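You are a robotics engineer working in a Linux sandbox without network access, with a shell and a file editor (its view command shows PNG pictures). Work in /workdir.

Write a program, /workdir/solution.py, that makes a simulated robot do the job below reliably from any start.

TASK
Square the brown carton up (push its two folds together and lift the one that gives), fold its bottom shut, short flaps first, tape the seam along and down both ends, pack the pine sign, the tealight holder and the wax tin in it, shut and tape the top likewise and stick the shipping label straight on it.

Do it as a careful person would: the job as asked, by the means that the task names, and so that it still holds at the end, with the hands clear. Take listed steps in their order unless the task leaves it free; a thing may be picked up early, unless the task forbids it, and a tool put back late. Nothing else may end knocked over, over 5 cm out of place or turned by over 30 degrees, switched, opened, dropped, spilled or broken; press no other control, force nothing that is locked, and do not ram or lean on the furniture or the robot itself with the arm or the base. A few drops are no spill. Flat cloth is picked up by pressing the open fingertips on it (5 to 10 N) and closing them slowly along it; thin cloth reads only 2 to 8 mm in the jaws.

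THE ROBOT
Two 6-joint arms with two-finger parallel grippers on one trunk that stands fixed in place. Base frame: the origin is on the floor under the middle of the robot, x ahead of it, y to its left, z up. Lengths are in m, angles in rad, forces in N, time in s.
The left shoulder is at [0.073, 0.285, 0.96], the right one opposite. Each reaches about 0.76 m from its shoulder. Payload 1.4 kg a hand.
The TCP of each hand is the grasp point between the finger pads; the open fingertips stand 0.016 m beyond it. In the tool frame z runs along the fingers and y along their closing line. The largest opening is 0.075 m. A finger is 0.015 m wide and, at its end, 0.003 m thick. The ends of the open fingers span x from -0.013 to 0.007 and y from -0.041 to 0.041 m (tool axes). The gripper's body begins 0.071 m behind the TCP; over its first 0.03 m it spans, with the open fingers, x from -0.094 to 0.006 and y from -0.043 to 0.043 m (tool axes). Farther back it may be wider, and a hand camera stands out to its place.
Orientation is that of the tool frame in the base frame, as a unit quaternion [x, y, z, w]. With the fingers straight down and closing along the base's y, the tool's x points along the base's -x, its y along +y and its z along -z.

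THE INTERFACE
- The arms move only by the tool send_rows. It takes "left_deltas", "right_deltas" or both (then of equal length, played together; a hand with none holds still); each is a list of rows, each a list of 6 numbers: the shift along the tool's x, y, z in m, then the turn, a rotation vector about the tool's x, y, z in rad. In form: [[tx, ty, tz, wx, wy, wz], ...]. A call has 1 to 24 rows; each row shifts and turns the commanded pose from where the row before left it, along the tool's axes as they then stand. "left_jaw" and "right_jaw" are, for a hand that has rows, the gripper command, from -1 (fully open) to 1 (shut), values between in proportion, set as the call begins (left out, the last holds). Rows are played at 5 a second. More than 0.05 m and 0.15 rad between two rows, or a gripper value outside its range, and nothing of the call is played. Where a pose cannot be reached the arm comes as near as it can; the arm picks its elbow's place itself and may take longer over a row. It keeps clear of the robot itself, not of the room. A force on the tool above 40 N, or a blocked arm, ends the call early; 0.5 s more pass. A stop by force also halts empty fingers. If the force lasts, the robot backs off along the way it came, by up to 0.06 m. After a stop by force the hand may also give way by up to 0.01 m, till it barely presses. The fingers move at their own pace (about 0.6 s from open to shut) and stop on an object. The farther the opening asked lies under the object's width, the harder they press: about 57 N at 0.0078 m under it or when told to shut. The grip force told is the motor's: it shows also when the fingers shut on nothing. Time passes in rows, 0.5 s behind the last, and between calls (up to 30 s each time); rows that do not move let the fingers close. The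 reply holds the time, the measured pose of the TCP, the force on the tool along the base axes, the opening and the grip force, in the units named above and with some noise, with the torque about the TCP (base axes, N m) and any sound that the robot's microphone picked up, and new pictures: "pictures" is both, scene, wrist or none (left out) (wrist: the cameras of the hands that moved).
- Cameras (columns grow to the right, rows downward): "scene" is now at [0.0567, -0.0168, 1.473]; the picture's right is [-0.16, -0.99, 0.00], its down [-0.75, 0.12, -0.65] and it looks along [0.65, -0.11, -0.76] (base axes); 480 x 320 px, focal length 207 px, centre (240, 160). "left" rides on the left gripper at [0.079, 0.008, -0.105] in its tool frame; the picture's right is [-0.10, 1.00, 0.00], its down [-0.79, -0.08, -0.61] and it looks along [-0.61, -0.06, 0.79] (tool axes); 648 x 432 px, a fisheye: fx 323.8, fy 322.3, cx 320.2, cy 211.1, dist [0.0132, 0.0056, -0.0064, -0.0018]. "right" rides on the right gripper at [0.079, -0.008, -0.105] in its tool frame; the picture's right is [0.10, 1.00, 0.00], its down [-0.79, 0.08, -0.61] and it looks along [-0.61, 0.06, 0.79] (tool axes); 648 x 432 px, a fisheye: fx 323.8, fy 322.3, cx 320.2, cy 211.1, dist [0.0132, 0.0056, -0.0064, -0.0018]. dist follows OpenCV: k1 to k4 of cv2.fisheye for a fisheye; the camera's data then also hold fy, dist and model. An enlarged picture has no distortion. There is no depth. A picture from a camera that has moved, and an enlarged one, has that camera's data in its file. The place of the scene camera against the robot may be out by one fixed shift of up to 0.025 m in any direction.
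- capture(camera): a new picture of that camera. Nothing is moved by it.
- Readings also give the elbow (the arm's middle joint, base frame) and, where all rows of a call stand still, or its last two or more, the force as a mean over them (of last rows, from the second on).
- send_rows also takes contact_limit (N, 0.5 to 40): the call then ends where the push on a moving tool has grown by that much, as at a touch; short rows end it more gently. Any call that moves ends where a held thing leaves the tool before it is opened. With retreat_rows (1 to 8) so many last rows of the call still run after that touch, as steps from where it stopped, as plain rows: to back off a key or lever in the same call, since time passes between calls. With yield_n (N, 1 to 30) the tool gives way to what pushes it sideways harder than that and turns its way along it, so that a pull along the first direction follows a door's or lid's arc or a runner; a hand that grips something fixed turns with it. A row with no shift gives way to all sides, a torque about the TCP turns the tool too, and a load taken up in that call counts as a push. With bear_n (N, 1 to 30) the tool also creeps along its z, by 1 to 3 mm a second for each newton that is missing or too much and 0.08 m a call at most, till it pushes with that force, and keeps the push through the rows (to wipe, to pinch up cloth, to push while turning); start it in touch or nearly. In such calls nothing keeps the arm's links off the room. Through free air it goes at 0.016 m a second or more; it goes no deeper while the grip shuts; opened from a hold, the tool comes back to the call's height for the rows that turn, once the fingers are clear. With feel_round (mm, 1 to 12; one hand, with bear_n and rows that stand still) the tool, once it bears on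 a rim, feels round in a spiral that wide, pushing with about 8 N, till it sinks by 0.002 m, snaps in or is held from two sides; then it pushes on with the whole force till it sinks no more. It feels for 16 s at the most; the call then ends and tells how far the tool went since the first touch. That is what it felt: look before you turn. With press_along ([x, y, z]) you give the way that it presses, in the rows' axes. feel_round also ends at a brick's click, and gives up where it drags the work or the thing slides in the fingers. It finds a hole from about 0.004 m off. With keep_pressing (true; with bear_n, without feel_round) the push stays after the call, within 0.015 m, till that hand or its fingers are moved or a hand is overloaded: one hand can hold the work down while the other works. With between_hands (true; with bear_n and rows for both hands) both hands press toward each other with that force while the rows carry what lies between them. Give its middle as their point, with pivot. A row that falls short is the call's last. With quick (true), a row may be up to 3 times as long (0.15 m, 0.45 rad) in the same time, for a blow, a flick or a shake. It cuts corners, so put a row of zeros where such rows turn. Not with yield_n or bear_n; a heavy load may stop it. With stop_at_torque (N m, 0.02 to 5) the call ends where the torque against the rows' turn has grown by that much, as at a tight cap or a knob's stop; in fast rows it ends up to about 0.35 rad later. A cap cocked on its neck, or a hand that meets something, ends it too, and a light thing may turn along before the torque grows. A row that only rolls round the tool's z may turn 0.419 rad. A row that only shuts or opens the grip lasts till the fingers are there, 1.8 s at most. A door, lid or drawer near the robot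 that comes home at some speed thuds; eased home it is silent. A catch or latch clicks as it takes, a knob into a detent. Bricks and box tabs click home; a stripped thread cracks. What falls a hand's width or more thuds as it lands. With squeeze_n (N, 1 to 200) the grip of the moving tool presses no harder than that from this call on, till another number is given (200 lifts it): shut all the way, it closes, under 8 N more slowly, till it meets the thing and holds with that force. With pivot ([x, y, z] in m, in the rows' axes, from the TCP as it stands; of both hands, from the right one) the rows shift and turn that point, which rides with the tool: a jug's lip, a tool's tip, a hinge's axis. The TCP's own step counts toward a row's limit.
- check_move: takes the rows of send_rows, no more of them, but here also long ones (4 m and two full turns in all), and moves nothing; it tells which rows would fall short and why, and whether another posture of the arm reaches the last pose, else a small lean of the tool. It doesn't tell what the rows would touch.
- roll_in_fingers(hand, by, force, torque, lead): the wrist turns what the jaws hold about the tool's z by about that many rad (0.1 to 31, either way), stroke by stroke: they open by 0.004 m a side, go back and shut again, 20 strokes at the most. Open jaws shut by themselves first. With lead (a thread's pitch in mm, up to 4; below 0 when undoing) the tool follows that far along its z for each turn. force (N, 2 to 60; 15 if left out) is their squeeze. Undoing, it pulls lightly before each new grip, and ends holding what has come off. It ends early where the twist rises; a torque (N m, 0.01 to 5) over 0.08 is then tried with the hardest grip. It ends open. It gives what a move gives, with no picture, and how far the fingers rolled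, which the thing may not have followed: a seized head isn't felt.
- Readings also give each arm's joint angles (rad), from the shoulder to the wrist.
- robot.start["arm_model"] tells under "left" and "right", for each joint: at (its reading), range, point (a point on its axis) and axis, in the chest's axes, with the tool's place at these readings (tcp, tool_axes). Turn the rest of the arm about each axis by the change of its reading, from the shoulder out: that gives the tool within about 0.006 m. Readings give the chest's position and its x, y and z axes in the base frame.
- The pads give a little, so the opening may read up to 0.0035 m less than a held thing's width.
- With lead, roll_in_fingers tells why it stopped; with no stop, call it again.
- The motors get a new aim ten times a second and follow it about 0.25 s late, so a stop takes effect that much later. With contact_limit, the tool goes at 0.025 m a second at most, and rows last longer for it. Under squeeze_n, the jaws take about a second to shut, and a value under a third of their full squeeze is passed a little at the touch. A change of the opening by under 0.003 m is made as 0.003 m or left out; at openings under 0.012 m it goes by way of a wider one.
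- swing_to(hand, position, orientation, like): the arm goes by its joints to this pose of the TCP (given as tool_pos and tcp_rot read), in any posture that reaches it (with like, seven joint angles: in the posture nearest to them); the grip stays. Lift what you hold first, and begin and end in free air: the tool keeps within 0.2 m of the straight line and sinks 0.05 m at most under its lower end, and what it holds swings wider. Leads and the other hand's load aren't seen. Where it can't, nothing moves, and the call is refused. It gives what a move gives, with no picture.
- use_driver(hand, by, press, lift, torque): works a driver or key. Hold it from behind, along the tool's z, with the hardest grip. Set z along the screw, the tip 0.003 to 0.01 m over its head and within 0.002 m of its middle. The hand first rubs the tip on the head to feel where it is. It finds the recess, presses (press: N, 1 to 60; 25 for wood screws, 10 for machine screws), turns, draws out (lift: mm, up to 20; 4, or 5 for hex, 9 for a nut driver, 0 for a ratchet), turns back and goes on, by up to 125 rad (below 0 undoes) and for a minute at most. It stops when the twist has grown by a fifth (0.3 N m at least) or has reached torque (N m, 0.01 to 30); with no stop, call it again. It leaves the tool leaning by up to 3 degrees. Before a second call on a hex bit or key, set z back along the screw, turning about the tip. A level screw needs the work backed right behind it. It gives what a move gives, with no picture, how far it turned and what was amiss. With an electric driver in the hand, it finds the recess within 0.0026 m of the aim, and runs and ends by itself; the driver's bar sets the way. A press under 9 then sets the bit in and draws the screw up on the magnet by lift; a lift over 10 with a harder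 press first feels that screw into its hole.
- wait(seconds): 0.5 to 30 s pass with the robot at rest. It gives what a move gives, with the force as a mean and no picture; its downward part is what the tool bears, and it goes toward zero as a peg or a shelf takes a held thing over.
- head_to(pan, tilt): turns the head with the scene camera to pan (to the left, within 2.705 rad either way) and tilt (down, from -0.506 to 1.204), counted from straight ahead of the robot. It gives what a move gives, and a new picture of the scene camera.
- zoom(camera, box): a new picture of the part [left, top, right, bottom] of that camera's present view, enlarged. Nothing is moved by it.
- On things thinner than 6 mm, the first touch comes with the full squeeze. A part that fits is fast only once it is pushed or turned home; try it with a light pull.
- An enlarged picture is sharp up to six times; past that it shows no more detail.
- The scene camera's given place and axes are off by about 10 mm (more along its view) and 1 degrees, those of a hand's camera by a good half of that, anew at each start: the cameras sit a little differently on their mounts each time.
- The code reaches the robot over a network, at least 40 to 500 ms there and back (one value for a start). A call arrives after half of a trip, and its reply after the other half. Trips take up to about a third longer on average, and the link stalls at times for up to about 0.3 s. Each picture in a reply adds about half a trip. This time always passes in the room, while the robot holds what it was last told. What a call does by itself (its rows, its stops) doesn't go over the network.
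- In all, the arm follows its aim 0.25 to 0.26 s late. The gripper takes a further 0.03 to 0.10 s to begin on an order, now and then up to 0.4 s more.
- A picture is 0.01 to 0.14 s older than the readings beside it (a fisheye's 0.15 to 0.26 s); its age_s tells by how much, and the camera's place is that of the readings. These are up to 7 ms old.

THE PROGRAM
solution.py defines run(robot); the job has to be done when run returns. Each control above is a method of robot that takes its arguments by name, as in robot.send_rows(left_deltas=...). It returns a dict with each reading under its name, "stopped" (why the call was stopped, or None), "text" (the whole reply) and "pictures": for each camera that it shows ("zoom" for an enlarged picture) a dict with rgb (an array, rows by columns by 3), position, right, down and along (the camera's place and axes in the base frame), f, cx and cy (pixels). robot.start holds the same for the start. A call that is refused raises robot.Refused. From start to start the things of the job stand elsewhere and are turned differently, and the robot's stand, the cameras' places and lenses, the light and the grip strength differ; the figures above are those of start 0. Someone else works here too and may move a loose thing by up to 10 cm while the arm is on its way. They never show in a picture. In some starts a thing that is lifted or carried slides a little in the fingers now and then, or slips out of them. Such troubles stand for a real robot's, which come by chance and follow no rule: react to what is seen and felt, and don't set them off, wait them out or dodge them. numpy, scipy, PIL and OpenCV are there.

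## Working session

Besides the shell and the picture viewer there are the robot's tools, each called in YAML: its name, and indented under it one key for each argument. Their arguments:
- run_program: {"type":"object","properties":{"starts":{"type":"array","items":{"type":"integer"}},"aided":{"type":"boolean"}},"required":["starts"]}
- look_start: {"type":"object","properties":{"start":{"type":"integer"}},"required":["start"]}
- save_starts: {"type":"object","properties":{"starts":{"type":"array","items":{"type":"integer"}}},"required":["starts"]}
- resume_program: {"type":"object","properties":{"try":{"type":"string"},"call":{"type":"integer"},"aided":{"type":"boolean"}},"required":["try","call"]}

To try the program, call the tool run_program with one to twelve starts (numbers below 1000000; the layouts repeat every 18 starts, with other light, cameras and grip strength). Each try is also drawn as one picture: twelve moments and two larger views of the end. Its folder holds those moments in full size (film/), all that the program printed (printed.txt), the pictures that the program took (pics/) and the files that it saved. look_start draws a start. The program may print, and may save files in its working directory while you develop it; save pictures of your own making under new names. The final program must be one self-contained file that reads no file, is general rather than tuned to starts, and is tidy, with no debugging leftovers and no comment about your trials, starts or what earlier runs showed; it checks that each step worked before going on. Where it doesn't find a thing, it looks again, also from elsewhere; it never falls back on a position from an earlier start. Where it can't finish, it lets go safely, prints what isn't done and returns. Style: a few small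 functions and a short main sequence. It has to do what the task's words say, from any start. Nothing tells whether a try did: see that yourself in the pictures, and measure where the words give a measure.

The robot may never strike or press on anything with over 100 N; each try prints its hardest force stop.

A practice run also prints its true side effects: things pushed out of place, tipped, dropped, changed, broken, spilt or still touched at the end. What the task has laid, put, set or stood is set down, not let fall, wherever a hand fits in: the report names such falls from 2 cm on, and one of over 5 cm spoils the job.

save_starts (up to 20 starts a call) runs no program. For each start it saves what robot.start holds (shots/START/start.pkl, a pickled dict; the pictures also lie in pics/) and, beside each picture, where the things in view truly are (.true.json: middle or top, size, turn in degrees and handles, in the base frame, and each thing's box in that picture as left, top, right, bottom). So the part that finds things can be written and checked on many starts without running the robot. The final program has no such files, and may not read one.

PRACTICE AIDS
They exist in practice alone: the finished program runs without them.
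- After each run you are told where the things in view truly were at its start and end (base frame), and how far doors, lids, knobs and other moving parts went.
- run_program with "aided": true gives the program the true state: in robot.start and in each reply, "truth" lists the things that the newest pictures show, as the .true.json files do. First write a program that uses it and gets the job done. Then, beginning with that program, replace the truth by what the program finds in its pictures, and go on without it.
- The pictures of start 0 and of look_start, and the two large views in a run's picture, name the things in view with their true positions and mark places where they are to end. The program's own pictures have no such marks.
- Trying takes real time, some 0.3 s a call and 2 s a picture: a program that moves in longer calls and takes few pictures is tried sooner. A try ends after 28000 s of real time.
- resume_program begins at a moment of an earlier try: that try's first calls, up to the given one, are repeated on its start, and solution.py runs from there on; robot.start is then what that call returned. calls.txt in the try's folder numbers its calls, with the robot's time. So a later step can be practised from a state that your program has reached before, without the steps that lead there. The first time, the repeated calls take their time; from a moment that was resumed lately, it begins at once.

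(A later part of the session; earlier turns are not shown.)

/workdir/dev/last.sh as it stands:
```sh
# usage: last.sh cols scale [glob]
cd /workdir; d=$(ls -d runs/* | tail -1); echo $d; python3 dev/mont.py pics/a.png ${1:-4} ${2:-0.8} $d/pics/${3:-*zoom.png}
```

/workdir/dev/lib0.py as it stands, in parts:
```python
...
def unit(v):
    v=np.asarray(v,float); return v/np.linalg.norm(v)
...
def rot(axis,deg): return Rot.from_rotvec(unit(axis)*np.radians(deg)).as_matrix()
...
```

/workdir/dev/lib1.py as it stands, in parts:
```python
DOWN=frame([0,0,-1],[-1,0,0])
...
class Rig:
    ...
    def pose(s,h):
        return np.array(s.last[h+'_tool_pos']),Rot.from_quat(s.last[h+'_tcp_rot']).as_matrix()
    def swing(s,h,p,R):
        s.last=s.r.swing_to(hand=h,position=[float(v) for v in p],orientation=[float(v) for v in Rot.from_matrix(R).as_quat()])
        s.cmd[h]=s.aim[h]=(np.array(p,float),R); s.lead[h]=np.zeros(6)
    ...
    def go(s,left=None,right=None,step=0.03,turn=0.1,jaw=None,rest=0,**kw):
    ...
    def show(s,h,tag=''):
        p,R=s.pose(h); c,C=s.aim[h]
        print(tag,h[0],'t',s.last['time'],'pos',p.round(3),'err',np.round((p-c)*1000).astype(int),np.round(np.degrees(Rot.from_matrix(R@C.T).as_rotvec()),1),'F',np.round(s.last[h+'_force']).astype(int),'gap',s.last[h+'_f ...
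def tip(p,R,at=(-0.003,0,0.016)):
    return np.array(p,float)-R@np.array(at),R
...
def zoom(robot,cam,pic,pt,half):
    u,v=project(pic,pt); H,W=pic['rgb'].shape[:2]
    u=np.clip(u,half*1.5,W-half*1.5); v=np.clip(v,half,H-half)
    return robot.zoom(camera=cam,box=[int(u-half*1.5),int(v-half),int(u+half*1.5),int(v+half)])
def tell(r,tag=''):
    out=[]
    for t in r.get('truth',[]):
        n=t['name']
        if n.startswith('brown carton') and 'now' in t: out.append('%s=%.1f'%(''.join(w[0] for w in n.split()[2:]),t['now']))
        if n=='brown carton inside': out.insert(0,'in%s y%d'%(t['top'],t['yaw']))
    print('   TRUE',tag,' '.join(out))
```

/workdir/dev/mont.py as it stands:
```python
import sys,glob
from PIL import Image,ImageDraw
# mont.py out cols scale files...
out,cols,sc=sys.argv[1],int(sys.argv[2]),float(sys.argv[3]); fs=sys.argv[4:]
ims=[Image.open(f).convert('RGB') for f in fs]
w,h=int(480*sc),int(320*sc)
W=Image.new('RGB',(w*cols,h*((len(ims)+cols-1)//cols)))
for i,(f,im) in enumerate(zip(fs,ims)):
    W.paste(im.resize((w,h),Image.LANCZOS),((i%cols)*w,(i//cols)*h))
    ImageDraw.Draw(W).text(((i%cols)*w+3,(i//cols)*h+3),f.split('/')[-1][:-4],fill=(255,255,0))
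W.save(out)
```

run_program:
  starts: [1]
  aided: true

```text
start 1: the program ran to its end; ended at 65 s after 49 calls; force stops 0; side effects: order carton front bottom is still touched; picture: runs/014_start1/film.png
truly, at the start (base frame, m): pine sign middle [0.591, -0.479, 0.764], turned -143.0 degrees; brown carton inside top [0.385, 0.045, 0.818], turned -90.0 degrees; tealight holder middle [0.481, -0.409, 0.775], turned -149.0 degrees; wax tin middle [0.562, -0.354, 0.769], turned -145.0 degrees; shipping label middle [0.505, 0.407, 0.83], turned -90.0 degrees; brown carton left bottom flap middle [0.345, 0.075, 0.748], turned to 0.0 degrees (shut 90.0, open 0.0); brown carton front bottom flap middle [0.341, 0.045, 0.742], turned to 0.0 degrees (shut 90.0, open 0.0); brown carton left wall middle [0.43, 0.075, 0.748], turned to 2.0 degrees (shut 90.0, open 0.0); red tape gun middle [0.434, 0.267, 0.784], turned 0.0 degrees; brown carton left top flap middle [0.515, 0.075, 0.748], turned to 0.0 degrees (shut 90.0, open 0.0); brown carton back bottom flap middle [0.341, -0.105, 0.751], turned to 0.0 degrees (shut 90.0, open 0.0); brown carton front top flap middle [0.519, 0.045, 0.742], turned to 0.0 degrees (shut 90.0, open 0.0); brown carton back wall middle [0.43, -0.105, 0.751], turned to 178.0 degrees (shut 90.0, open 0.0); brown carton right bottom flap middle [0.345, -0.135, 0.744], turned to -0.0 degrees (shut 90.0, open 0.0); black work board middle [0.44, 0.335, 0.747], turned -90.0 degrees; brown carton right wall middle [0.43, -0.135, 0.744], turned to 2.0 degrees (shut 90.0, open 0.0)
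truly, at the end (base frame, m): brown carton middle [0.442, 0.051, 0.742], turned -87.0 degrees; pine sign middle [0.591, -0.479, 0.764], turned -143.0 degrees; brown carton inside top [0.398, 0.049, 0.818], turned -87.0 degrees; tealight holder middle [0.481, -0.409, 0.775], turned -149.0 degrees; wax tin middle [0.562, -0.354, 0.769], turned -145.0 degrees; shipping label middle [0.505, 0.407, 0.83], turned -90.0 degrees; brown carton front bottom flap middle [0.353, 0.047, 0.742], turned to -0.1 degrees (shut 90.0, open 0.0); brown carton left bottom flap middle [0.356, 0.077, 0.748], turned to 0.4 degrees (shut 90.0, open 0.0); brown carton back wall middle [0.449, -0.099, 0.751], turned to 178.0 degrees (shut 90.0, open 0.0); brown carton left wall middle [0.441, 0.081, 0.748], turned to 2.0 degrees (shut 90.0, open 0.0); brown carton back bottom flap middle [0.36, -0.103, 0.751], turned to 0.1 degrees (shut 90.0, open 0.0); brown carton back top flap middle [0.538, -0.095, 0.751], turned to 0.1 degrees (shut 90.0, open 0.0); brown carton left top flap middle [0.526, 0.085, 0.748], turned to 0.1 degrees (shut 90.0, open 0.0); brown carton front top flap middle [0.531, 0.055, 0.742], turned to 0.3 degrees (shut 90.0, open 0.0); red tape gun middle [0.434, 0.267, 0.784], turned 0.0 degrees; carton leaflet middle [0.698, -0.03, 0.873], turned -90.0 degrees
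truly, parts that move: brown carton left bottom flap turns from 90 (shut) to 0 (open) degrees: 0 at the start, 0 to 1.1 on the way, 0.4 at the end; brown carton front bottom flap turns from 90 (shut) to 0 (open) degrees: 0 at the start, -0.2 to 0 on the way, -0.1 at the end; brown carton left wall turns from 90 (shut) to 0 (open) degrees: 2 at the start, 2 to 13.4 on the way, 2 at the end; brown carton left top flap turns from 90 (shut) to 0 (open) degrees: 0 at the start, 0 to 0.1 on the way, 0.1 at the end; brown carton back bottom flap turns from 90 (shut) to 0 (open) degrees: 0 at the start, 0 to 0.1 on the way, 0.1 at the end; brown carton front top flap turns from 90 (shut) to 0 (open) degrees: 0 at the start, 0 to 0.3 on the way, 0.3 at the end; brown carton back wall turns from 90 (shut) to 0 (open) degrees: 178 at the start, 166.6 to 178 on the way, 178 at the end; brown carton right bottom flap turns from 90 (shut) to 0 (open) degrees: -0 at the start, -0 to -0 on the way, -0 at the end
 rbf=-0.0 lw=2.0 bbf=0.1 btf=0.1 ltf=0.1 ftf=0.3
 r t 31.5 pos [ 0.432 -0.125  0.878] err [-1 -2 -9] [-0.3  1.  -0.2] F [ 0 -2 -4] gap 0.0
   TRUE 70 in[0.397, 0.049, 0.818] y-87 fbf=-0.1 lbf=0.4 bw=178.0 lw=2.0 rw=2.0 bbf=0.1 rbf=-0.0 btf=0.1 ltf=0.1 ftf=0.3
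 r t 34.0 pos [ 0.436 -0.076  0.899] err [ 3 -1  1] [-0.1 -0.6 -0.1] F [-7 -3 -3] gap 0.0
   TRUE 90 in[0.397, 0.049, 0.818] y-87 fbf=-0.1 lbf=0.4 lw=2.0 bw=178.0 rw=2.0 bbf=0.1 rbf=-0.0 btf=0.1 ltf=0.1 ftf=0.3
 r t 36.0 pos [ 0.431 -0.11   0.884] err [-2  1 -7] [-0.5  0.9  0. ] F [10  4 -1] gap 0.0
   TRUE 75 in[0.397, 0.049, 0.818] y-87 fbf=-0.1 lbf=0.4 lw=2.0 bw=178.0 rw=2.0 bbf=0.1 rbf=-0.0 btf=0.1 ltf=0.1 ftf=0.3
 r t 38.1 pos [ 0.43  -0.142  0.872] err [-3  2 -4] [-0.1  0.9  0.5] F [4 2 1] gap 0.0
   TRUE 60 in[0.397, 0.049, 0.818] y-87 fbf=-0.1 lbf=0.4 bw=178.0 rw=2.0 lw=2.0 rbf=-0.0 bbf=0.1 btf=0.1 ltf=0.1 ftf=0.3
 r t 40.1 pos [ 0.432 -0.17   0.854] err [-1  2  2] [ 0.1 -0.3  0.1] F [1 0 3] gap 0.0
   TRUE 45 in[0.397, 0.049, 0.818] y-87 fbf=-0.1 lbf=0.4 rw=2.0 bw=178.0 lw=2.0 rbf=-0.0 bbf=0.1 btf=0.1 ltf=0.1 ftf=0.3
 r t 43.3 pos [ 0.432 -0.102  0.886] err [-1 -3 -8] [-0.5  1.1 -0.3] F [-4 -2 -4] gap 0.0
   TRUE 80 in[0.397, 0.049, 0.818] y-87 fbf=-0.1 lbf=0.4 lw=2.0 bw=178.0 rw=2.0 bbf=0.1 rbf=-0.0 btf=0.1 ltf=0.1 ftf=0.3
 r t 45.8 pos [ 0.433 -0.052  0.898] err [ 0 -2  1] [-0.1 -0.1 -0.3] F [-10  -4  -1] gap 0.0
   TRUE 100 in[0.397, 0.049, 0.818] y-87 fbf=-0.1 lbf=0.4 lw=2.0 bw=178.0 bbf=0.1 rw=2.0 rbf=-0.0 btf=0.1 ftf=0.3 ltf=0.1
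 r t 47.8 pos [ 0.433 -0.018  0.888] err [ 0 -2  1] [-0.2 -0.1 -0.1] F [-10  -5   0] gap 0.0
   TRUE 115 in[0.397, 0.049, 0.818] y-87 fbf=-0.1 lbf=0.4 lw=2.0 bw=178.0 bbf=0.1 rw=2.0 btf=0.1 ftf=0.3 rbf=-0.0 ltf=0.1
 r t 49.8 pos [ 0.43  -0.05   0.887] err [ -3   1 -10] [-0.5  1.4  0.2] F [10  5  0] gap 0.0
   TRUE 100 in[0.398, 0.049, 0.818] y-87 fbf=-0.1 lbf=0.4 lw=2.0 bw=178.0 bbf=0.1 rw=2.0 rbf=-0.0 btf=0.1 ftf=0.3 ltf=0.1
 r t 51.9 pos [ 0.431 -0.086  0.889] err [-2  1 -8] [-0.2  1.1  0.3] F [10  3 -1] gap 0.0
   TRUE 85 in[0.398, 0.049, 0.818] y-87 fbf=-0.1 lbf=0.4 lw=2.0 bw=178.0 rw=2.0 bbf=0.1 rbf=-0.0 btf=0.1 ltf=0.1 ftf=0.3
 r t 53.9 pos [ 0.428 -0.122  0.879] err [-5  1 -8] [-0.2  1.6  0.3] F [ 9  2 -1] gap 0.0
   TRUE 70 in[0.398, 0.049, 0.818] y-87 fbf=-0.1 lbf=0.4 bw=178.0 lw=2.0 rw=2.0 bbf=0.1 rbf=-0.0 btf=0.1 ltf=0.1 ftf=0.3
   TRUE later in[0.398, 0.049, 0.818] y-87 fbf=-0.1 lbf=0.4 bw=178.0 lw=2.0 rw=2.0 bbf=0.1 rbf=-0.0 btf=0.1 ltf=0.1 ftf=0.3
```

```bash
cd /workdir; head -24 runs/014_start1/printed.txt | cut -c1-200; ls runs/014_start1/pics | head -30; python3 dev/mont.py pics/a.png 3 1.0 $(ls runs/014_start1/pics/*zoom.png | head -9)
```

```text
   TRUE start in[0.385, 0.045, 0.818] y-90 rbf=-0.0 rw=2.0 bbf=0.0 bw=178.0 lbf=0.0 btf=0.0 fbf=0.0 lw=2.0 ltf=0.0
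(array([-1.063 ,  0.6117,  2.1008,  0.2061,  0.3782,  0.5507]), np.float64(0.9532265007915743))
 l t 7.8 pos [0.275 0.044 0.759] err [-8  2  4] [0.2 1.5 0. ] F [-3 -1 11] gap 0.0
 r t 7.8 pos [ 0.422 -0.229  0.756] err [-5  1  1] [0.3 0.6 0.3] F [0 0 5] gap 0.0
 l t 8.9 pos [0.276 0.044 0.76 ] err [-7  1 -1] [0.1 1.4 0. ] F [-2  1  0] gap 0.0
 l t 11.1 pos [0.302 0.042 0.763] err [-2  0  2] [ 0.   0.5 -0. ] F [-4  6  4] gap 0.0
 l t 12.8 pos [0.301 0.042 0.762] err [-3 -1  2] [-0.2  0.9 -0.1] F [-5  5 11] gap 0.0
   TRUE pinned in[0.391, 0.044, 0.818] y-91 fbf=-0.1 lbf=0.1 rw=2.0 rbf=-0.0 bw=178.0 lw=2.0 bbf=0.0 btf=0.0 ltf=0.0 ftf=0.0
 r t 14.5 pos [ 0.422 -0.225  0.756] err [ -5 -11   1] [-0.3  1.5 -1. ] F [ 6 -7  2] gap 0.0
 r t 16.7 pos [ 0.427 -0.215  0.779] err [ -6  -3 -10] [-0.7  1.4 -0.1] F [ 0 -2 -5] gap 0.0
   TRUE 15 in[0.393, 0.045, 0.819] y-90 fbf=-0.1 lbf=0.1 rw=9.5 rbf=-0.0 bw=170.5 lw=9.5 bbf=0.0 btf=0.0 ltf=0.0 ftf=0.0
 r t 19.1 pos [ 0.432 -0.208  0.812] err [ -1  -9 -13] [-1.3  0.6 -0.2] F [-1 -3 -7] gap 0.0
   TRUE 30 in[0.379, 0.048, 0.834] y-87 fbf=-0.2 lbf=1.1 rw=13.4 bw=166.6 rbf=-0.0 lw=13.4 bbf=0.0 btf=0.0 ltf=0.0 ftf=0.0
 r t 21.5 pos [ 0.434 -0.21   0.792] err [1 1 2] [-0.3 -0.4  0.1] F [ 1 -1  3] gap 0.0
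   TRUE 15 in[0.397, 0.049, 0.818] y-87 fbf=-0.0 lbf=0.4 rw=2.0 rbf=-0.0 bw=178.0 lw=2.0 bbf=0.1 btf=0.1 ltf=0.1 ftf=0.3
 r t 23.8 pos [ 0.432 -0.213  0.767] err [-1  2  7] [ 0.3  0.4 -0. ] F [0 1 5] gap 0.0
   TRUE 3 in[0.397, 0.049, 0.819] y-87 fbf=-0.1 lbf=0.4 rw=2.0 rbf=-0.0 bw=178.0 bbf=0.1 lw=2.0 btf=0.1 ltf=0.1 ftf=0.3
 r t 26.6 pos [ 0.431 -0.194  0.817] err [-2  0 -6] [ 0.4  1.  -0.3] F [-1  0 -4] gap 0.0
   TRUE 30 in[0.397, 0.049, 0.818] y-87 fbf=-0.1 lbf=0.4 rw=2.0 rbf=-0.0 bw=178.0 lw=2.0 bbf=0.1 btf=0.1 ltf=0.1 ftf=0.3
 r t 29.0 pos [ 0.432 -0.165  0.854] err [-1 -1 -8] [-0.2  0.8 -0.3] F [ 0 -1 -5] gap 0.0
   TRUE 50 in[0.397, 0.049, 0.818] y-87 fbf=-0.1 lbf=0.4 rw=2.0 bw=178.0 rbf=-0.0 lw=2.0 bbf=0.1 btf=0.1 ltf=0.1 ftf=0.3
 r t 31.5 pos [ 0.432 -0.125  0.878] err [-1 -2 -9] [-0.3  1.  -0.2] F [ 0 -2 -4] gap 0.0
   TRUE 70 in[0.397, 0.049, 0.818] y-87 fbf=-0.1 lbf=0.4 bw=178.0 lw=2.0 rw=2.0 bbf=0.1 rbf=-0.0 btf=0.1 ltf=0.1 ftf=0.3
 r t 34.0 pos [ 0.436 -0.076  0.899] err [ 3 -1  1] [-0.1 -0.6 -0.1] F [-7 -3 -3] gap 0.0
000_left.json
000_left.png
000_right.json
000_right.png
000_scene.json
000_scene.png
001_scene.json
001_scene.png
003_zoom.json
003_zoom.png
009_left.json
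009_left.png
010_zoom.json
010_zoom.png
011_left.json
011_left.png
012_zoom.json
012_zoom.png
014_zoom.json
014_zoom.png
017_zoom.json
017_zoom.png
020_zoom.json
020_zoom.png
022_zoom.json
022_zoom.png
024_zoom.json
024_zoom.png
027_zoom.json
027_zoom.png
```

View /workdir/pics/a.png

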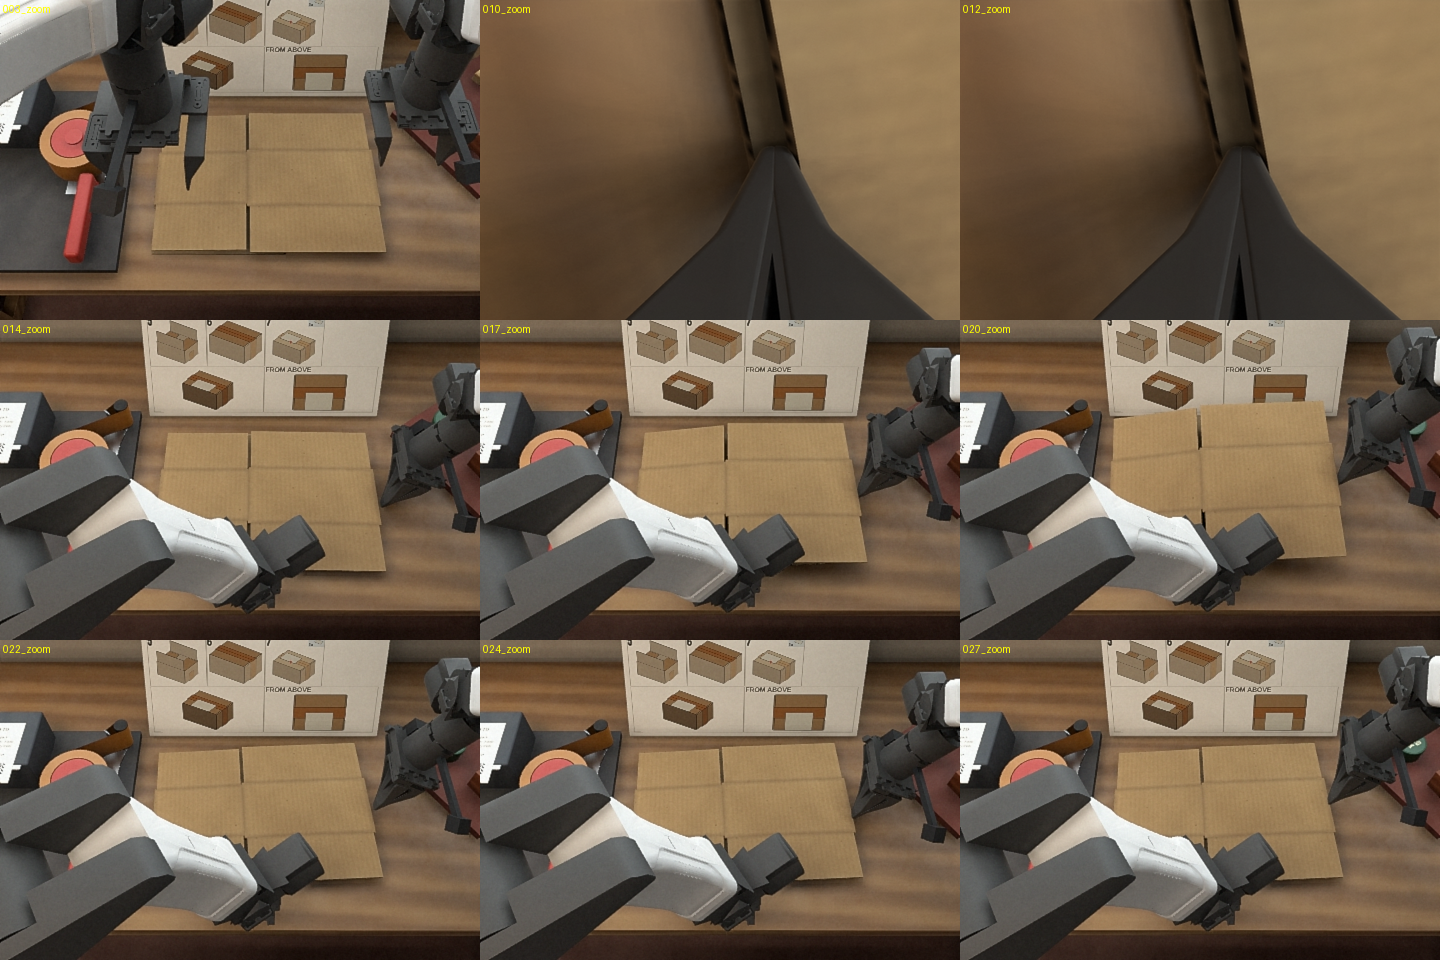

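```bash
cd /workdir; cat > dev/e7.py <<'EOF'
def run(robot):
    g=Rig(robot)
    pic=robot.head_to(pan=0.1,tilt=1.0)['pictures']['scene']
    def look(tag=None):
        r=zoom(robot,'scene',pic,[0.40,0.08,0.78],70)
        th={t['name']:t for t in r['truth']}
        if tag is not None: tell(r,tag)
        a=[th[n]['now'] for n in ('brown carton left wall','brown carton right wall') if n in th]
        return th['brown carton inside'],(a[0] if a else 180-th['brown carton back wall']['now'])
    Z=0.741; up=np.array([0,0,1.])
    HOME=0.255
    for tl,tr in [(20,5),(12,12),(20,20),(5,40),(25,35)]:
        g.swing('right',*tip([0.38,-0.1,0.85],DOWN))
        g.swing('left',*tip([0.40,0.25,0.85],DOWN))
        t,_=look(); Y=rot([0,0,1],t['yaw']+90); s=Y[:,1]; c=np.array([*t['top'][:2],Z])+Y[:,0]*0.045
        A=c+0.105*s; C=c-0.255*s
        RL=Y@rot([1,0,0],-tl)@DOWN; RR=Y@rot([1,0,0],tr)@DOWN
        L=lambda d,z=0: tip(A+d*s+z*up,RL)
        Q=lambda d,z=0: tip(C-d*s+z*up,RR)
        sh=HOME-A[1]
        g.go(left=L(0.012+max(sh,0),0.04),right=Q(0.012+max(-sh,0),0.04),jaw=1,rest=2)
        g.go(left=(*L(0.012+max(sh,0)),-1*up),right=(*Q(0.012+max(-sh,0)),-1*up),step=0.012,rest=1)
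        A=A+sh*s; C=C+sh*s
        g.go(left=(*L(0.003),-3*s-1*up),right=(*Q(0.003),3*s-1*up),step=0.008,rest=1)
        g.go(left=(*L(0.003),-10*s-1*up),right=(*Q(0.003,0.015),10*s),step=0.008,rest=1)
        for k in range(3):
            d=RR.T@up*0.0008
            try:
                g.last=robot.send_rows(left_deltas=[[0]*6]*12,right_deltas=[[*map(float,d),0,0,0]]*12,bear_n=30,between_hands=True)
            except robot.Refused as e:
                print('REF',e); break
            print(tl,tr,k,g.last['time'],g.last['left_force'],g.last['right_force'],g.last['left_tool_pos'],g.last['right_tool_pos'],g.last['stopped'],[l for l in g.last['text'].split('\n') if not l.startswith(('time','left_','right_','chest','head','left joints','right joints'))],look()[1])
            if g.last['stopped'] or look()[1]>8: break
        for h,d in(('right',-1),('left',1)):
            p,R=g.pose(h); g.swing(h,p+d*0.015*s,R)
        g.go(left=L(0.02,0.06),right=Q(0.02,0.06))
EOF
cat dev/lib0.py dev/lib1.py dev/e7.py > solution.py
```

```text
(no output)
```

run_program:
  starts: [10]
  aided: true

```text
start 10: the program crashed; ended at 88 s after 73 calls; force stops 1, the hardest at 40 N; side effects: none; picture: runs/015_start10/film.png
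truly, at the start (base frame, m): pine sign middle [0.325, -0.369, 0.764], turned 123.0 degrees; brown carton inside top [0.357, 0.189, 0.818], turned -96.0 degrees; tealight holder middle [0.402, -0.265, 0.775], turned 117.0 degrees; wax tin middle [0.452, -0.349, 0.769], turned 121.0 degrees; shipping label middle [0.493, 0.548, 0.83], turned -93.0 degrees; brown carton left bottom flap middle [0.32, 0.223, 0.748], turned to 0.0 degrees (shut 90.0, open 0.0); brown carton left wall middle [0.405, 0.214, 0.748], turned to 2.0 degrees (shut 90.0, open 0.0); brown carton front bottom flap middle [0.313, 0.194, 0.742], turned to 0.0 degrees (shut 90.0, open 0.0); brown carton left top flap middle [0.489, 0.205, 0.748], turned to 0.0 degrees (shut 90.0, open 0.0); red tape gun middle [0.414, 0.412, 0.784], turned -3.0 degrees; brown carton front top flap middle [0.49, 0.175, 0.742], turned to 0.0 degrees (shut 90.0, open 0.0); brown carton back bottom flap middle [0.297, 0.045, 0.751], turned to 0.0 degrees (shut 90.0, open 0.0); brown carton back wall middle [0.386, 0.035, 0.751], turned to 178.0 degrees (shut 90.0, open 0.0); brown carton back top flap middle [0.474, 0.026, 0.751], turned to 0.0 degrees (shut 90.0, open 0.0); black work board middle [0.424, 0.48, 0.747], turned -93.0 degrees; carton leaflet middle [0.643, 0.098, 0.873], turned -90.0 degrees
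truly, at the end (base frame, m): brown carton middle [0.341, 0.028, 0.742], turned -116.0 degrees; pine sign middle [0.324, -0.374, 0.764], turned 121.0 degrees; brown carton inside top [0.301, 0.048, 0.818], turned -116.0 degrees; tealight holder middle [0.405, -0.272, 0.775], turned 116.0 degrees; wax tin middle [0.452, -0.356, 0.769], turned 120.0 degrees; shipping label middle [0.493, 0.548, 0.83], turned -93.0 degrees; brown carton left wall middle [0.354, 0.055, 0.748], turned to 2.0 degrees (shut 90.0, open 0.0); brown carton left top flap middle [0.43, 0.017, 0.748], turned to 0.1 degrees (shut 90.0, open 0.0); brown carton front top flap middle [0.42, -0.011, 0.742], turned to 0.0 degrees (shut 90.0, open 0.0); brown carton left bottom flap middle [0.278, 0.093, 0.748], turned to 0.0 degrees (shut 90.0, open 0.0); brown carton front bottom flap middle [0.261, 0.068, 0.742], turned to 0.1 degrees (shut 90.0, open 0.0); brown carton back wall middle [0.274, -0.106, 0.751], turned to 178.0 degrees (shut 90.0, open 0.0); brown carton back top flap middle [0.353, -0.145, 0.751], turned to -0.3 degrees (shut 90.0, open 0.0); brown carton back bottom flap middle [0.194, -0.066, 0.751], turned to -0.1 degrees (shut 90.0, open 0.0); carton leaflet middle [0.654, 0.092, 0.873], turned -90.0 degrees; red tape gun middle [0.414, 0.412, 0.784], turned -3.0 degrees
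truly, parts that move: brown carton left bottom flap turns from 90 (shut) to 0 (open) degrees: 0 at the start, 0 to 0 on the way, 0 at the end; brown carton left wall turns from 90 (shut) to 0 (open) degrees: 2 at the start, 2 to 2.2 on the way, 2 at the end; brown carton front bottom flap turns from 90 (shut) to 0 (open) degrees: 0 at the start, 0 to 0.1 on the way, 0.1 at the end; brown carton left top flap turns from 90 (shut) to 0 (open) degrees: 0 at the start, 0 to 0.1 on the way, 0.1 at the end; brown carton front top flap turns from 90 (shut) to 0 (open) degrees: 0 at the start, 0 to 0.4 on the way, 0 at the end; brown carton back bottom flap turns from 90 (shut) to 0 (open) degrees: 0 at the start, -0.1 to 0 on the way, -0.1 at the end; brown carton back wall turns from 90 (shut) to 0 (open) degrees: 178 at the start, 177.8 to 178 on the way, 178 at the end; brown carton back top flap turns from 90 (shut) to 0 (open) degrees: 0 at the start, -0.3 to 0 on the way, -0.3 at the end
TEXT ['stops so far: 1']
20 20 0 57.8 [11.5, 22.0, 0.9] [-11.0, -24.7, 3.6] [0.419, 0.2429, 0.7579] [0.3356, -0.0953, 0.7611] None ['stops so far: 1'] 2.0
20 20 1 61.1 [12.1, 25.9, 1.0] [-12.0, -30.3, 8.6] [0.4382, 0.2308, 0.7601] [0.3206, -0.0914, 0.7603] None ['stops so far: 1'] 2.0
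20 20 2 64.6 [0.0, 1.0, -0.4] [0.3, -1.7, 0.5] [0.4395, 0.237, 0.7638] [0.3165, -0.0954, 0.7581] stopped in row 12 (left hand): the arm was blocked (hand on something outside); the commanded pose is now the measured one ['stops so far: 2', 'stopped in row 12 (left hand): the arm was blocked (hand on something outside); the commanded pose is now the measured one'] 2.0
TEXT ['stops so far: 2']
TEXT ['stops so far: 2']
TEXT ['stops so far: 2']
TEXT ['stops so far: 3, the hardest at 40 N', 'stopped in row 4 (right hand): the force on the tool passed its limit at 40 N (the readings are from after the stop); the commanded pose is now the measured one']
STOP stopped in row 4 (right hand): the force on the tool passed its limit at 40 N (the readings are from after the stop); the commanded pose is now the measured one
TEXT ['stops so far: 3, the hardest at 40 N']
5 40 0 81.0 [10.2, -1.0, -2.6] [-3.9, -5.0, 3.7] [0.4099, 0.1588, 0.7619] [0.3612, -0.0092, 0.803] None ['stops so far: 3, the hardest at 40 N'] 2.0
5 40 1 84.4 [0.7, 0.1, -4.7] [-5.1, -4.5, 3.1] [0.3816, 0.0937, 0.7703] [0.3867, 0.0603, 0.8039] None ['stops so far: 3, the hardest at 40 N'] 2.0
5 40 2 87.7 [0.1, 1.5, -3.5] [-2.0, -3.6, 0.1] [0.3833, 0.0808, 0.7802] [0.3884, 0.07, 0.8007] None ['stops so far: 3, the hardest at 40 N'] 2.0
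Traceback (most recent call last):
  File "solution.py", line 151, in run
    p,R=g.pose(h); g.swing(h,p+d*0.015*s,R)
                   ~~~~~~~^^^^^^^^^^^^^^^^^
  File "solution.py", line 50, in swing
    s.last=s.r.swing_to(hand=h,position=[float(v) for v in p],orientation=[float(v) for v in Rot.from_matrix(R).as_quat()])
           ~~~~~~~~~~~~^^^^^^^^^^^^^^^^^^^^^^^^^^^^^^^^^^^^^^^^^^^^^^^^^^^^^^^^^^^^^^^^^^^^^^^^^^^^^^^^^^^^^^^^^^^^^^^^^^^^
Refused: it found no way there; nothing moved
```

```bash
cd /workdir; cat $(ls -d runs/* | tail -1)/printed.txt | cut -c1-420
```

```text
20 5 0 13.3 [8.7, 23.5, 1.0] [-9.4, -25.2, 1.8] [0.4053, 0.2472, 0.7557] [0.3676, -0.0948, 0.7776] None [] 2.0
20 5 1 16.7 [4.6, 27.9, 1.5] [-10.3, -32.0, 2.7] [0.4059, 0.2396, 0.7563] [0.3657, -0.0952, 0.7767] None [] 2.0
20 5 2 19.8 [-0.4, 1.2, -1.6] [2.8, 2.0, -0.5] [0.405, 0.2462, 0.7565] [0.3626, -0.102, 0.7784] stopped in row 11 (left hand): the arm was blocked (hand on something outside); the commanded pose is now the measured one ['stops so far: 1', 'stopped in row 11 (left hand): the arm was blocked (hand on something outside); the commanded pose is now the measured one'] 2.0
TEXT ['stops so far: 1']
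TEXT ['stops so far: 1']
TEXT ['stops so far: 1']
TEXT ['stops so far: 1']
TEXT ['stops so far: 1']
12 12 0 34.8 [0.0, 22.8, 3.8] [-9.4, -25.7, 2.2] [0.3989, 0.2423, 0.7592] [0.3732, -0.1004, 0.7708] None ['stops so far: 1'] 2.0
12 12 1 38.1 [-6.1, 28.6, -0.4] [-10.4, -31.9, 2.0] [0.4027, 0.2309, 0.7626] [0.3619, -0.1045, 0.7653] None ['stops so far: 1'] 2.2
12 12 2 41.4 [-0.6, 29.8, 0.4] [-15.8, -36.4, 1.1] [0.4233, 0.2219, 0.772] [0.3329, -0.103, 0.7629] None ['stops so far: 1'] 2.2
TEXT ['stops so far: 1']
TEXT ['stops so far: 1']
TEXT ['stops so far: 1']
TEXT ['stops so far: 1']
TEXT ['stops so far: 1']
20 20 0 57.8 [11.5, 22.0, 0.9] [-11.0, -24.7, 3.6] [0.419, 0.2429, 0.7579] [0.3356, -0.0953, 0.7611] None ['stops so far: 1'] 2.0
20 20 1 61.1 [12.1, 25.9, 1.0] [-12.0, -30.3, 8.6] [0.4382, 0.2308, 0.7601] [0.3206, -0.0914, 0.7603] None ['stops so far: 1'] 2.0
20 20 2 64.6 [0.0, 1.0, -0.4] [0.3, -1.7, 0.5] [0.4395, 0.237, 0.7638] [0.3165, -0.0954, 0.7581] stopped in row 12 (left hand): the arm was blocked (hand on something outside); the commanded pose is now the measured one ['stops so far: 2', 'stopped in row 12 (left hand): the arm was blocked (hand on something outside); the commanded pose is now the measured one'] 2.0
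TEXT ['stops so far: 2']
TEXT ['stops so far: 2']
TEXT ['stops so far: 2']
TEXT ['stops so far: 3, the hardest at 40 N', 'stopped in row 4 (right hand): the force on the tool passed its limit at 40 N (the readings are from after the stop); the commanded pose is now the measured one']
STOP stopped in row 4 (right hand): the force on the tool passed its limit at 40 N (the readings are from after the stop); the commanded pose is now the measured one
TEXT ['stops so far: 3, the hardest at 40 N']
5 40 0 81.0 [10.2, -1.0, -2.6] [-3.9, -5.0, 3.7] [0.4099, 0.1588, 0.7619] [0.3612, -0.0092, 0.803] None ['stops so far: 3, the hardest at 40 N'] 2.0
5 40 1 84.4 [0.7, 0.1, -4.7] [-5.1, -4.5, 3.1] [0.3816, 0.0937, 0.7703] [0.3867, 0.0603, 0.8039] None ['stops so far: 3, the hardest at 40 N'] 2.0
5 40 2 87.7 [0.1, 1.5, -3.5] [-2.0, -3.6, 0.1] [0.3833, 0.0808, 0.7802] [0.3884, 0.07, 0.8007] None ['stops so far: 3, the hardest at 40 N'] 2.0
Traceback (most recent call last):
  File "solution.py", line 151, in run
    p,R=g.pose(h); g.swing(h,p+d*0.015*s,R)
                   ~~~~~~~^^^^^^^^^^^^^^^^^
  File "solution.py", line 50, in swing
    s.last=s.r.swing_to(hand=h,position=[float(v) for v in p],orientation=[float(v) for v in Rot.from_matrix(R).as_quat()])
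           ~~~~~~~~~~~~^^^^^^^^^^^^^^^^^^^^^^^^^^^^^^^^^^^^^^^^^^^^^^^^^^^^^^^^^^^^^^^^^^^^^^^^^^^^^^^^^^^^^^^^^^^^^^^^^^^^
Refused: it found no way there; nothing moved
```

```bash
cd /workdir; cat > dev/e6.py <<'EOF'
def run(robot):
    g=Rig(robot)
    pic=robot.head_to(pan=0.0,tilt=1.0)['pictures']['scene']
    def look(tag=None):
        r=zoom(robot,'scene',pic,[0.40,0.0,0.80],80)
        th={t['name']:t for t in r['truth']}
        if tag is not None: tell(r,tag)
        return th['brown carton inside']
    Z=0.741; up=np.array([0,0,1.])
    g.swing('right',*tip([0.40,-0.22,0.88],DOWN))
    t=look('start'); Y=rot([0,0,1],t['yaw']+90); f,s=Y[:,0],Y[:,1]; c=np.array([*t['top'][:2],Z])+f*0.045
    A=c+0.105*s; C=c-0.255*s
    RL=Y@rot([0,1,0],-25)@rot([0,0,1],-90)@DOWN
    E=A-0.07*s-0.1255*f
    L=lambda d,z=0: tip(E+d*f+z*up,RL)
    g.swing('left',*L(-0.015,0.08))
    RR=Y@rot([1,0,0],30)@DOWN
    Q=lambda d,z=0: tip(C-d*s+z*up,RR)
    g.go(left=L(-0.015,0.03),right=Q(0.012,0.04),jaw=1,rest=3)
    g.go(left=(*L(-0.015),-2*up),right=(*Q(0.012),-2*up),step=0.01,rest=2)
    g.go(left=L(-0.015,0.006),step=0.004,rest=1)
    r=g.go(left=L(0.006,0.006),step=0.004,rest=2)
    r=g.go(left=(*L(0.006,0.004),-10*up),step=0.004,rest=2); g.show('left')
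    t=look('pinned'); c=np.array([*t['top'][:2],Z])+f*0.045
    def arc(a,rr=0.14,o=0.006):
        a=np.radians(a); return tip(c-0.105*s+rr*(-np.cos(a)*s+np.sin(a)*up)+o*(-np.sin(a)*s-np.cos(a)*up)+0.003*up,RR)
    u=unit(s-0.3*f)
    g.go(right=(*Q(0.0),-1*up+5*u),step=0.004,rest=1); g.show('right')
    for a in (12,24,40):
        g.go(right=(*arc(a,0.15),5*u),step=0.006,rest=2); g.show('right'); look(a)
    for a in (60,80,90):
        g.go(right=(*arc(a),1*s),step=0.008,rest=2); g.show('right'); look(a)
    for a in (75,60,45):
        g.go(right=arc(a),step=0.008,rest=2); g.show('right'); look(a)
    for a in (80,100,115):
        g.go(right=arc(a),step=0.008,rest=2); g.show('right'); look(a)
    for a in (100,85,70):
        g.go(right=arc(a),step=0.008,rest=2); g.show('right'); look(a)
    robot.wait(seconds=10); look('later')
EOF
cat dev/lib0.py dev/lib1.py dev/e6.py > solution.py; cat > dev/p.sh <<'EOF'
cd /workdir; cat $(ls -d runs/* | tail -1)/printed.txt | cut -c1-${1:-220}
EOF
chmod +x dev/*.sh
```

```text
(no output)
```

run_program:
  starts: [1]
  aided: true

```text
start 1: the program ran to its end; ended at 58 s after 43 calls; force stops 0; side effects: none; picture: runs/016_start1/film.png
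truly, at the start (base frame, m): pine sign middle [0.591, -0.479, 0.764], turned -143.0 degrees; brown carton inside top [0.385, 0.045, 0.818], turned -90.0 degrees; tealight holder middle [0.481, -0.409, 0.775], turned -149.0 degrees; wax tin middle [0.562, -0.354, 0.769], turned -145.0 degrees; shipping label middle [0.505, 0.407, 0.83], turned -90.0 degrees; brown carton left bottom flap middle [0.345, 0.075, 0.748], turned to 0.0 degrees (shut 90.0, open 0.0); brown carton front bottom flap middle [0.341, 0.045, 0.742], turned to 0.0 degrees (shut 90.0, open 0.0); brown carton left wall middle [0.43, 0.075, 0.748], turned to 2.0 degrees (shut 90.0, open 0.0); red tape gun middle [0.434, 0.267, 0.784], turned 0.0 degrees; brown carton left top flap middle [0.515, 0.075, 0.748], turned to 0.0 degrees (shut 90.0, open 0.0); brown carton back bottom flap middle [0.341, -0.105, 0.751], turned to 0.0 degrees (shut 90.0, open 0.0); brown carton front top flap middle [0.519, 0.045, 0.742], turned to 0.0 degrees (shut 90.0, open 0.0); brown carton back wall middle [0.43, -0.105, 0.751], turned to 178.0 degrees (shut 90.0, open 0.0); brown carton right bottom flap middle [0.345, -0.135, 0.744], turned to -0.0 degrees (shut 90.0, open 0.0); black work board middle [0.44, 0.335, 0.747], turned -90.0 degrees; brown carton right wall middle [0.43, -0.135, 0.744], turned to 2.0 degrees (shut 90.0, open 0.0)
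truly, at the end (base frame, m): pine sign middle [0.591, -0.479, 0.764], turned -143.0 degrees; brown carton inside top [0.396, 0.118, 0.828], turned -84.0 degrees; tealight holder middle [0.481, -0.409, 0.775], turned -149.0 degrees; wax tin middle [0.562, -0.354, 0.769], turned -145.0 degrees; shipping label middle [0.505, 0.407, 0.83], turned -90.0 degrees; brown carton front bottom flap middle [0.351, 0.121, 0.752], turned to 1.1 degrees (shut 90.0, open 0.0); brown carton left bottom flap middle [0.352, 0.151, 0.768], turned to -1.0 degrees (shut 90.0, open 0.0); brown carton back bottom flap middle [0.367, -0.028, 0.76], turned to 0.6 degrees (shut 90.0, open 0.0); brown carton left wall middle [0.436, 0.16, 0.768], turned to 7.2 degrees (shut 90.0, open 0.0); brown carton right wall middle [0.458, -0.049, 0.744], turned to 7.2 degrees (shut 90.0, open 0.0); brown carton right bottom flap middle [0.373, -0.057, 0.744], turned to 0.0 degrees (shut 90.0, open 0.0); brown carton back wall middle [0.455, -0.019, 0.76], turned to 172.8 degrees (shut 90.0, open 0.0); brown carton back top flap middle [0.543, -0.01, 0.76], turned to 0.1 degrees (shut 90.0, open 0.0); brown carton front top flap middle [0.527, 0.14, 0.752], turned to 0.2 degrees (shut 90.0, open 0.0); brown carton left top flap middle [0.521, 0.169, 0.768], turned to 0.1 degrees (shut 90.0, open 0.0); red tape gun middle [0.429, 0.283, 0.784], turned 3.0 degrees
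truly, parts that move: brown carton left bottom flap turns from 90 (shut) to 0 (open) degrees: 0 at the start, -2.6 to 0.2 on the way, -1 at the end; brown carton front bottom flap turns from 90 (shut) to 0 (open) degrees: 0 at the start, -0.1 to 4.9 on the way, 1.1 at the end; brown carton left wall turns from 90 (shut) to 0 (open) degrees: 2 at the start, 2 to 34.4 on the way, 7.2 at the end; brown carton left top flap turns from 90 (shut) to 0 (open) degrees: 0 at the start, 0 to 0.1 on the way, 0.1 at the end; brown carton back bottom flap turns from 90 (shut) to 0 (open) degrees: 0 at the start, 0 to 4.7 on the way, 0.6 at the end; brown carton front top flap turns from 90 (shut) to 0 (open) degrees: 0 at the start, 0 to 0.2 on the way, 0.2 at the end; brown carton back wall turns from 90 (shut) to 0 (open) degrees: 178 at the start, 145.6 to 178 on the way, 172.8 at the end; brown carton right bottom flap turns from 90 (shut) to 0 (open) degrees: -0 at the start, -2.4 to -0 on the way, 0 at the end
-0.9 lw=34.4 bbf=2.8 btf=0.0 ltf=0.0 ftf=0.0
 r t 25.9 pos [ 0.453 -0.129  0.88 ] err [ 21 -31 -14] [-5.7 -3.2 -2.1] F [-3 -9 -2] gap 0.0
   TRUE 80 in[0.379, 0.11, 0.853] y-81 fbf=3.2 lbf=-1.5 rw=24.0 rbf=-2.3 bw=156.0 bbf=4.1 lw=24.0 btf=0.0 ftf=-0.0 ltf=0.0
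 r t 27.7 pos [ 0.468 -0.11   0.892] err [ 36 -36  -6] [-6.  -6.8 -3. ] F [ -3 -12   0] gap 0.0
   TRUE 90 in[0.376, 0.114, 0.855] y-75 fbf=4.9 lbf=-2.6 rw=29.2 rbf=-2.4 bw=150.8 bbf=4.7 lw=29.2 btf=0.0 ftf=-0.0 ltf=0.0
 r t 29.8 pos [ 0.435 -0.115  0.885] err [ 3 -5 -6] [-0.1  0.1 -0.3] F [10  0 -1] gap 0.0
   TRUE 75 in[0.396, 0.118, 0.828] y-84 fbf=1.1 lbf=-1.0 bbf=0.6 lw=7.2 rw=7.2 bw=172.8 rbf=0.0 btf=0.1 ftf=0.2 ltf=0.1
 r t 31.8 pos [ 0.428 -0.142  0.871] err [-4  2 -5] [-0.1  1.1  0.2] F [5 2 2] gap 0.0
   TRUE 60 in[0.396, 0.118, 0.828] y-84 fbf=1.1 lbf=-1.0 bbf=0.6 lw=7.2 rw=7.2 rbf=0.0 bw=172.8 btf=0.1 ftf=0.2 ltf=0.1
 r t 33.8 pos [ 0.431 -0.17   0.856] err [-1  2  4] [ 0.1 -0.1  0.2] F [0 0 4] gap 0.0
   TRUE 45 in[0.396, 0.118, 0.828] y-84 fbf=1.1 lbf=-1.0 bbf=0.6 lw=7.2 rw=7.2 rbf=0.0 bw=172.8 btf=0.1 ftf=0.2 ltf=0.1
 r t 37.0 pos [ 0.433 -0.101  0.889] err [ 1 -2 -5] [-0.2  0.7 -0. ] F [-3 -2 -4] gap 0.0
   TRUE 80 in[0.396, 0.118, 0.828] y-84 fbf=1.1 lbf=-1.0 bbf=0.6 lw=7.2 bw=172.8 rw=7.2 rbf=0.0 btf=0.1 ftf=0.2 ltf=0.1
 r t 39.5 pos [ 0.432 -0.051  0.9  ] err [ 0 -1  3] [ 0.  -0.3 -0.1] F [-10  -5   0] gap 0.0
   TRUE 100 in[0.396, 0.118, 0.828] y-84 fbf=1.1 lbf=-1.0 bbf=0.6 lw=7.2 bw=172.8 rw=7.2 rbf=0.0 btf=0.1 ftf=0.2 ltf=0.1
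 r t 41.5 pos [ 0.432 -0.016  0.891] err [ 0 -2  4] [-0.1 -0.3 -0.1] F [-12  -6  -1] gap 0.0
   TRUE 115 in[0.396, 0.118, 0.828] y-84 fbf=1.1 lbf=-1.0 bw=172.8 bbf=0.6 lw=7.2 rw=7.2 rbf=0.0 btf=0.1 ftf=0.2 ltf=0.1
 r t 43.6 pos [ 0.43  -0.049  0.888] err [-2  1 -9] [-0.3  0.9  0. ] F [11  5 -1] gap 0.0
   TRUE 100 in[0.396, 0.118, 0.828] y-84 fbf=1.1 lbf=-1.0 bw=172.8 bbf=0.6 lw=7.2 rw=7.2 rbf=0.0 btf=0.1 ftf=0.2 ltf=0.1
 r t 45.6 pos [ 0.429 -0.086  0.887] err [ -3   0 -10] [-0.5  1.3  0.1] F [11  4  0] gap 0.0
   TRUE 85 in[0.396, 0.118, 0.828] y-84 fbf=1.1 lbf=-1.0 bbf=0.6 lw=7.2 bw=172.8 rw=7.2 rbf=0.0 btf=0.1 ftf=0.2 ltf=0.1
 r t 47.6 pos [ 0.429 -0.121  0.88 ] err [-3  1 -8] [-0.1  1.2  0.3] F [10  3  0] gap 0.0
   TRUE 70 in[0.396, 0.118, 0.828] y-84 fbf=1.1 lbf=-1.0 bbf=0.6 lw=7.2 rw=7.2 rbf=0.0 bw=172.8 btf=0.1 ftf=0.2 ltf=0.1
   TRUE later in[0.396, 0.118, 0.828] y-84 fbf=1.1 lbf=-1.0 bbf=0.6 lw=7.2 rw=7.2 rbf=0.0 bw=172.8 btf=0.1 ftf=0.2 ltf=0.1
```

```bash
cd /workdir; dev/p.sh | head -20; dev/last.sh 5 0.6
```

```text
   TRUE start in[0.385, 0.045, 0.818] y-90 rbf=-0.0 rw=2.0 bbf=0.0 bw=178.0 lbf=0.0 btf=0.0 fbf=0.0 lw=2.0 ltf=0.0
 l t 12.9 pos [0.301 0.082 0.761] err [-3 -1  1] [-0.2  0.7 -0.2] F [-4  3 15] gap 0.0
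   TRUE pinned in[0.39, 0.045, 0.819] y-92 lbf=0.0 fbf=-0.1 rw=2.0 bw=178.0 rbf=-0.0 lw=2.0 bbf=0.0 btf=0.0 ltf=0.0 ftf=0.0
 r t 14.4 pos [ 0.42  -0.216  0.757] err [-7  2  2] [1.2 1.4 0.1] F [ 4 -8  1] gap 0.0
 r t 16.3 pos [ 0.424 -0.213  0.777] err [-8  3 -7] [1.1 1.9 0. ] F [ 0 -6 -5] gap 0.0
   TRUE 12 in[0.391, 0.046, 0.819] y-91 lbf=0.0 fbf=-0.1 rw=9.3 bw=170.7 rbf=-0.0 lw=9.3 bbf=0.0 btf=0.0 ltf=0.0 ftf=0.0
 r t 18.6 pos [ 0.426 -0.205  0.807] err [-6  2 -6] [1.1 1.8 0. ] F [ 0 -5 -6] gap 0.0
   TRUE 24 in[0.392, 0.047, 0.819] y-91 lbf=0.0 fbf=-0.1 rw=21.3 bw=158.7 rbf=-0.0 lw=21.3 bbf=0.0 btf=0.0 ltf=0.0 ftf=0.0
 r t 21.0 pos [ 0.432 -0.186  0.841] err [ 0  1 -8] [0.7 0.4 0.3] F [ 2 -5 -6] gap 0.0
   TRUE 40 in[0.39, 0.05, 0.821] y-89 lbf=0.0 fbf=1.7 rw=34.0 bw=146.0 rbf=-0.5 lw=34.0 bbf=2.6 btf=0.0 ltf=0.0 ftf=0.0
 r t 23.4 pos [ 0.448 -0.172  0.857] err [ 17 -29 -19] [-5.6 -2.8 -1.4] F [ 2 -8 -7] gap 0.0
   TRUE 60 in[0.389, 0.058, 0.829] y-84 lbf=0.2 fbf=1.8 rw=34.4 bw=145.6 rbf=-0.9 lw=34.4 bbf=2.8 btf=0.0 ltf=0.0 ftf=0.0
 r t 25.9 pos [ 0.453 -0.129  0.88 ] err [ 21 -31 -14] [-5.7 -3.2 -2.1] F [-3 -9 -2] gap 0.0
   TRUE 80 in[0.379, 0.11, 0.853] y-81 fbf=3.2 lbf=-1.5 rw=24.0 rbf=-2.3 bw=156.0 bbf=4.1 lw=24.0 btf=0.0 ftf=-0.0 ltf=0.0
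 r t 27.7 pos [ 0.468 -0.11   0.892] err [ 36 -36  -6] [-6.  -6.8 -3. ] F [ -3 -12   0] gap 0.0
   TRUE 90 in[0.376, 0.114, 0.855] y-75 fbf=4.9 lbf=-2.6 rw=29.2 rbf=-2.4 bw=150.8 bbf=4.7 lw=29.2 btf=0.0 ftf=-0.0 ltf=0.0
 r t 29.8 pos [ 0.435 -0.115  0.885] err [ 3 -5 -6] [-0.1  0.1 -0.3] F [10  0 -1] gap 0.0
   TRUE 75 in[0.396, 0.118, 0.828] y-84 fbf=1.1 lbf=-1.0 bbf=0.6 lw=7.2 rw=7.2 bw=172.8 rbf=0.0 btf=0.1 ftf=0.2 ltf=0.1
 r t 31.8 pos [ 0.428 -0.142  0.871] err [-4  2 -5] [-0.1  1.1  0.2] F [5 2 2] gap 0.0
   TRUE 60 in[0.396, 0.118, 0.828] y-84 fbf=1.1 lbf=-1.0 bbf=0.6 lw=7.2 rw=7.2 rbf=0.0 bw=172.8 btf=0.1 ftf=0.2 ltf=0.1
runs/016_start1
```

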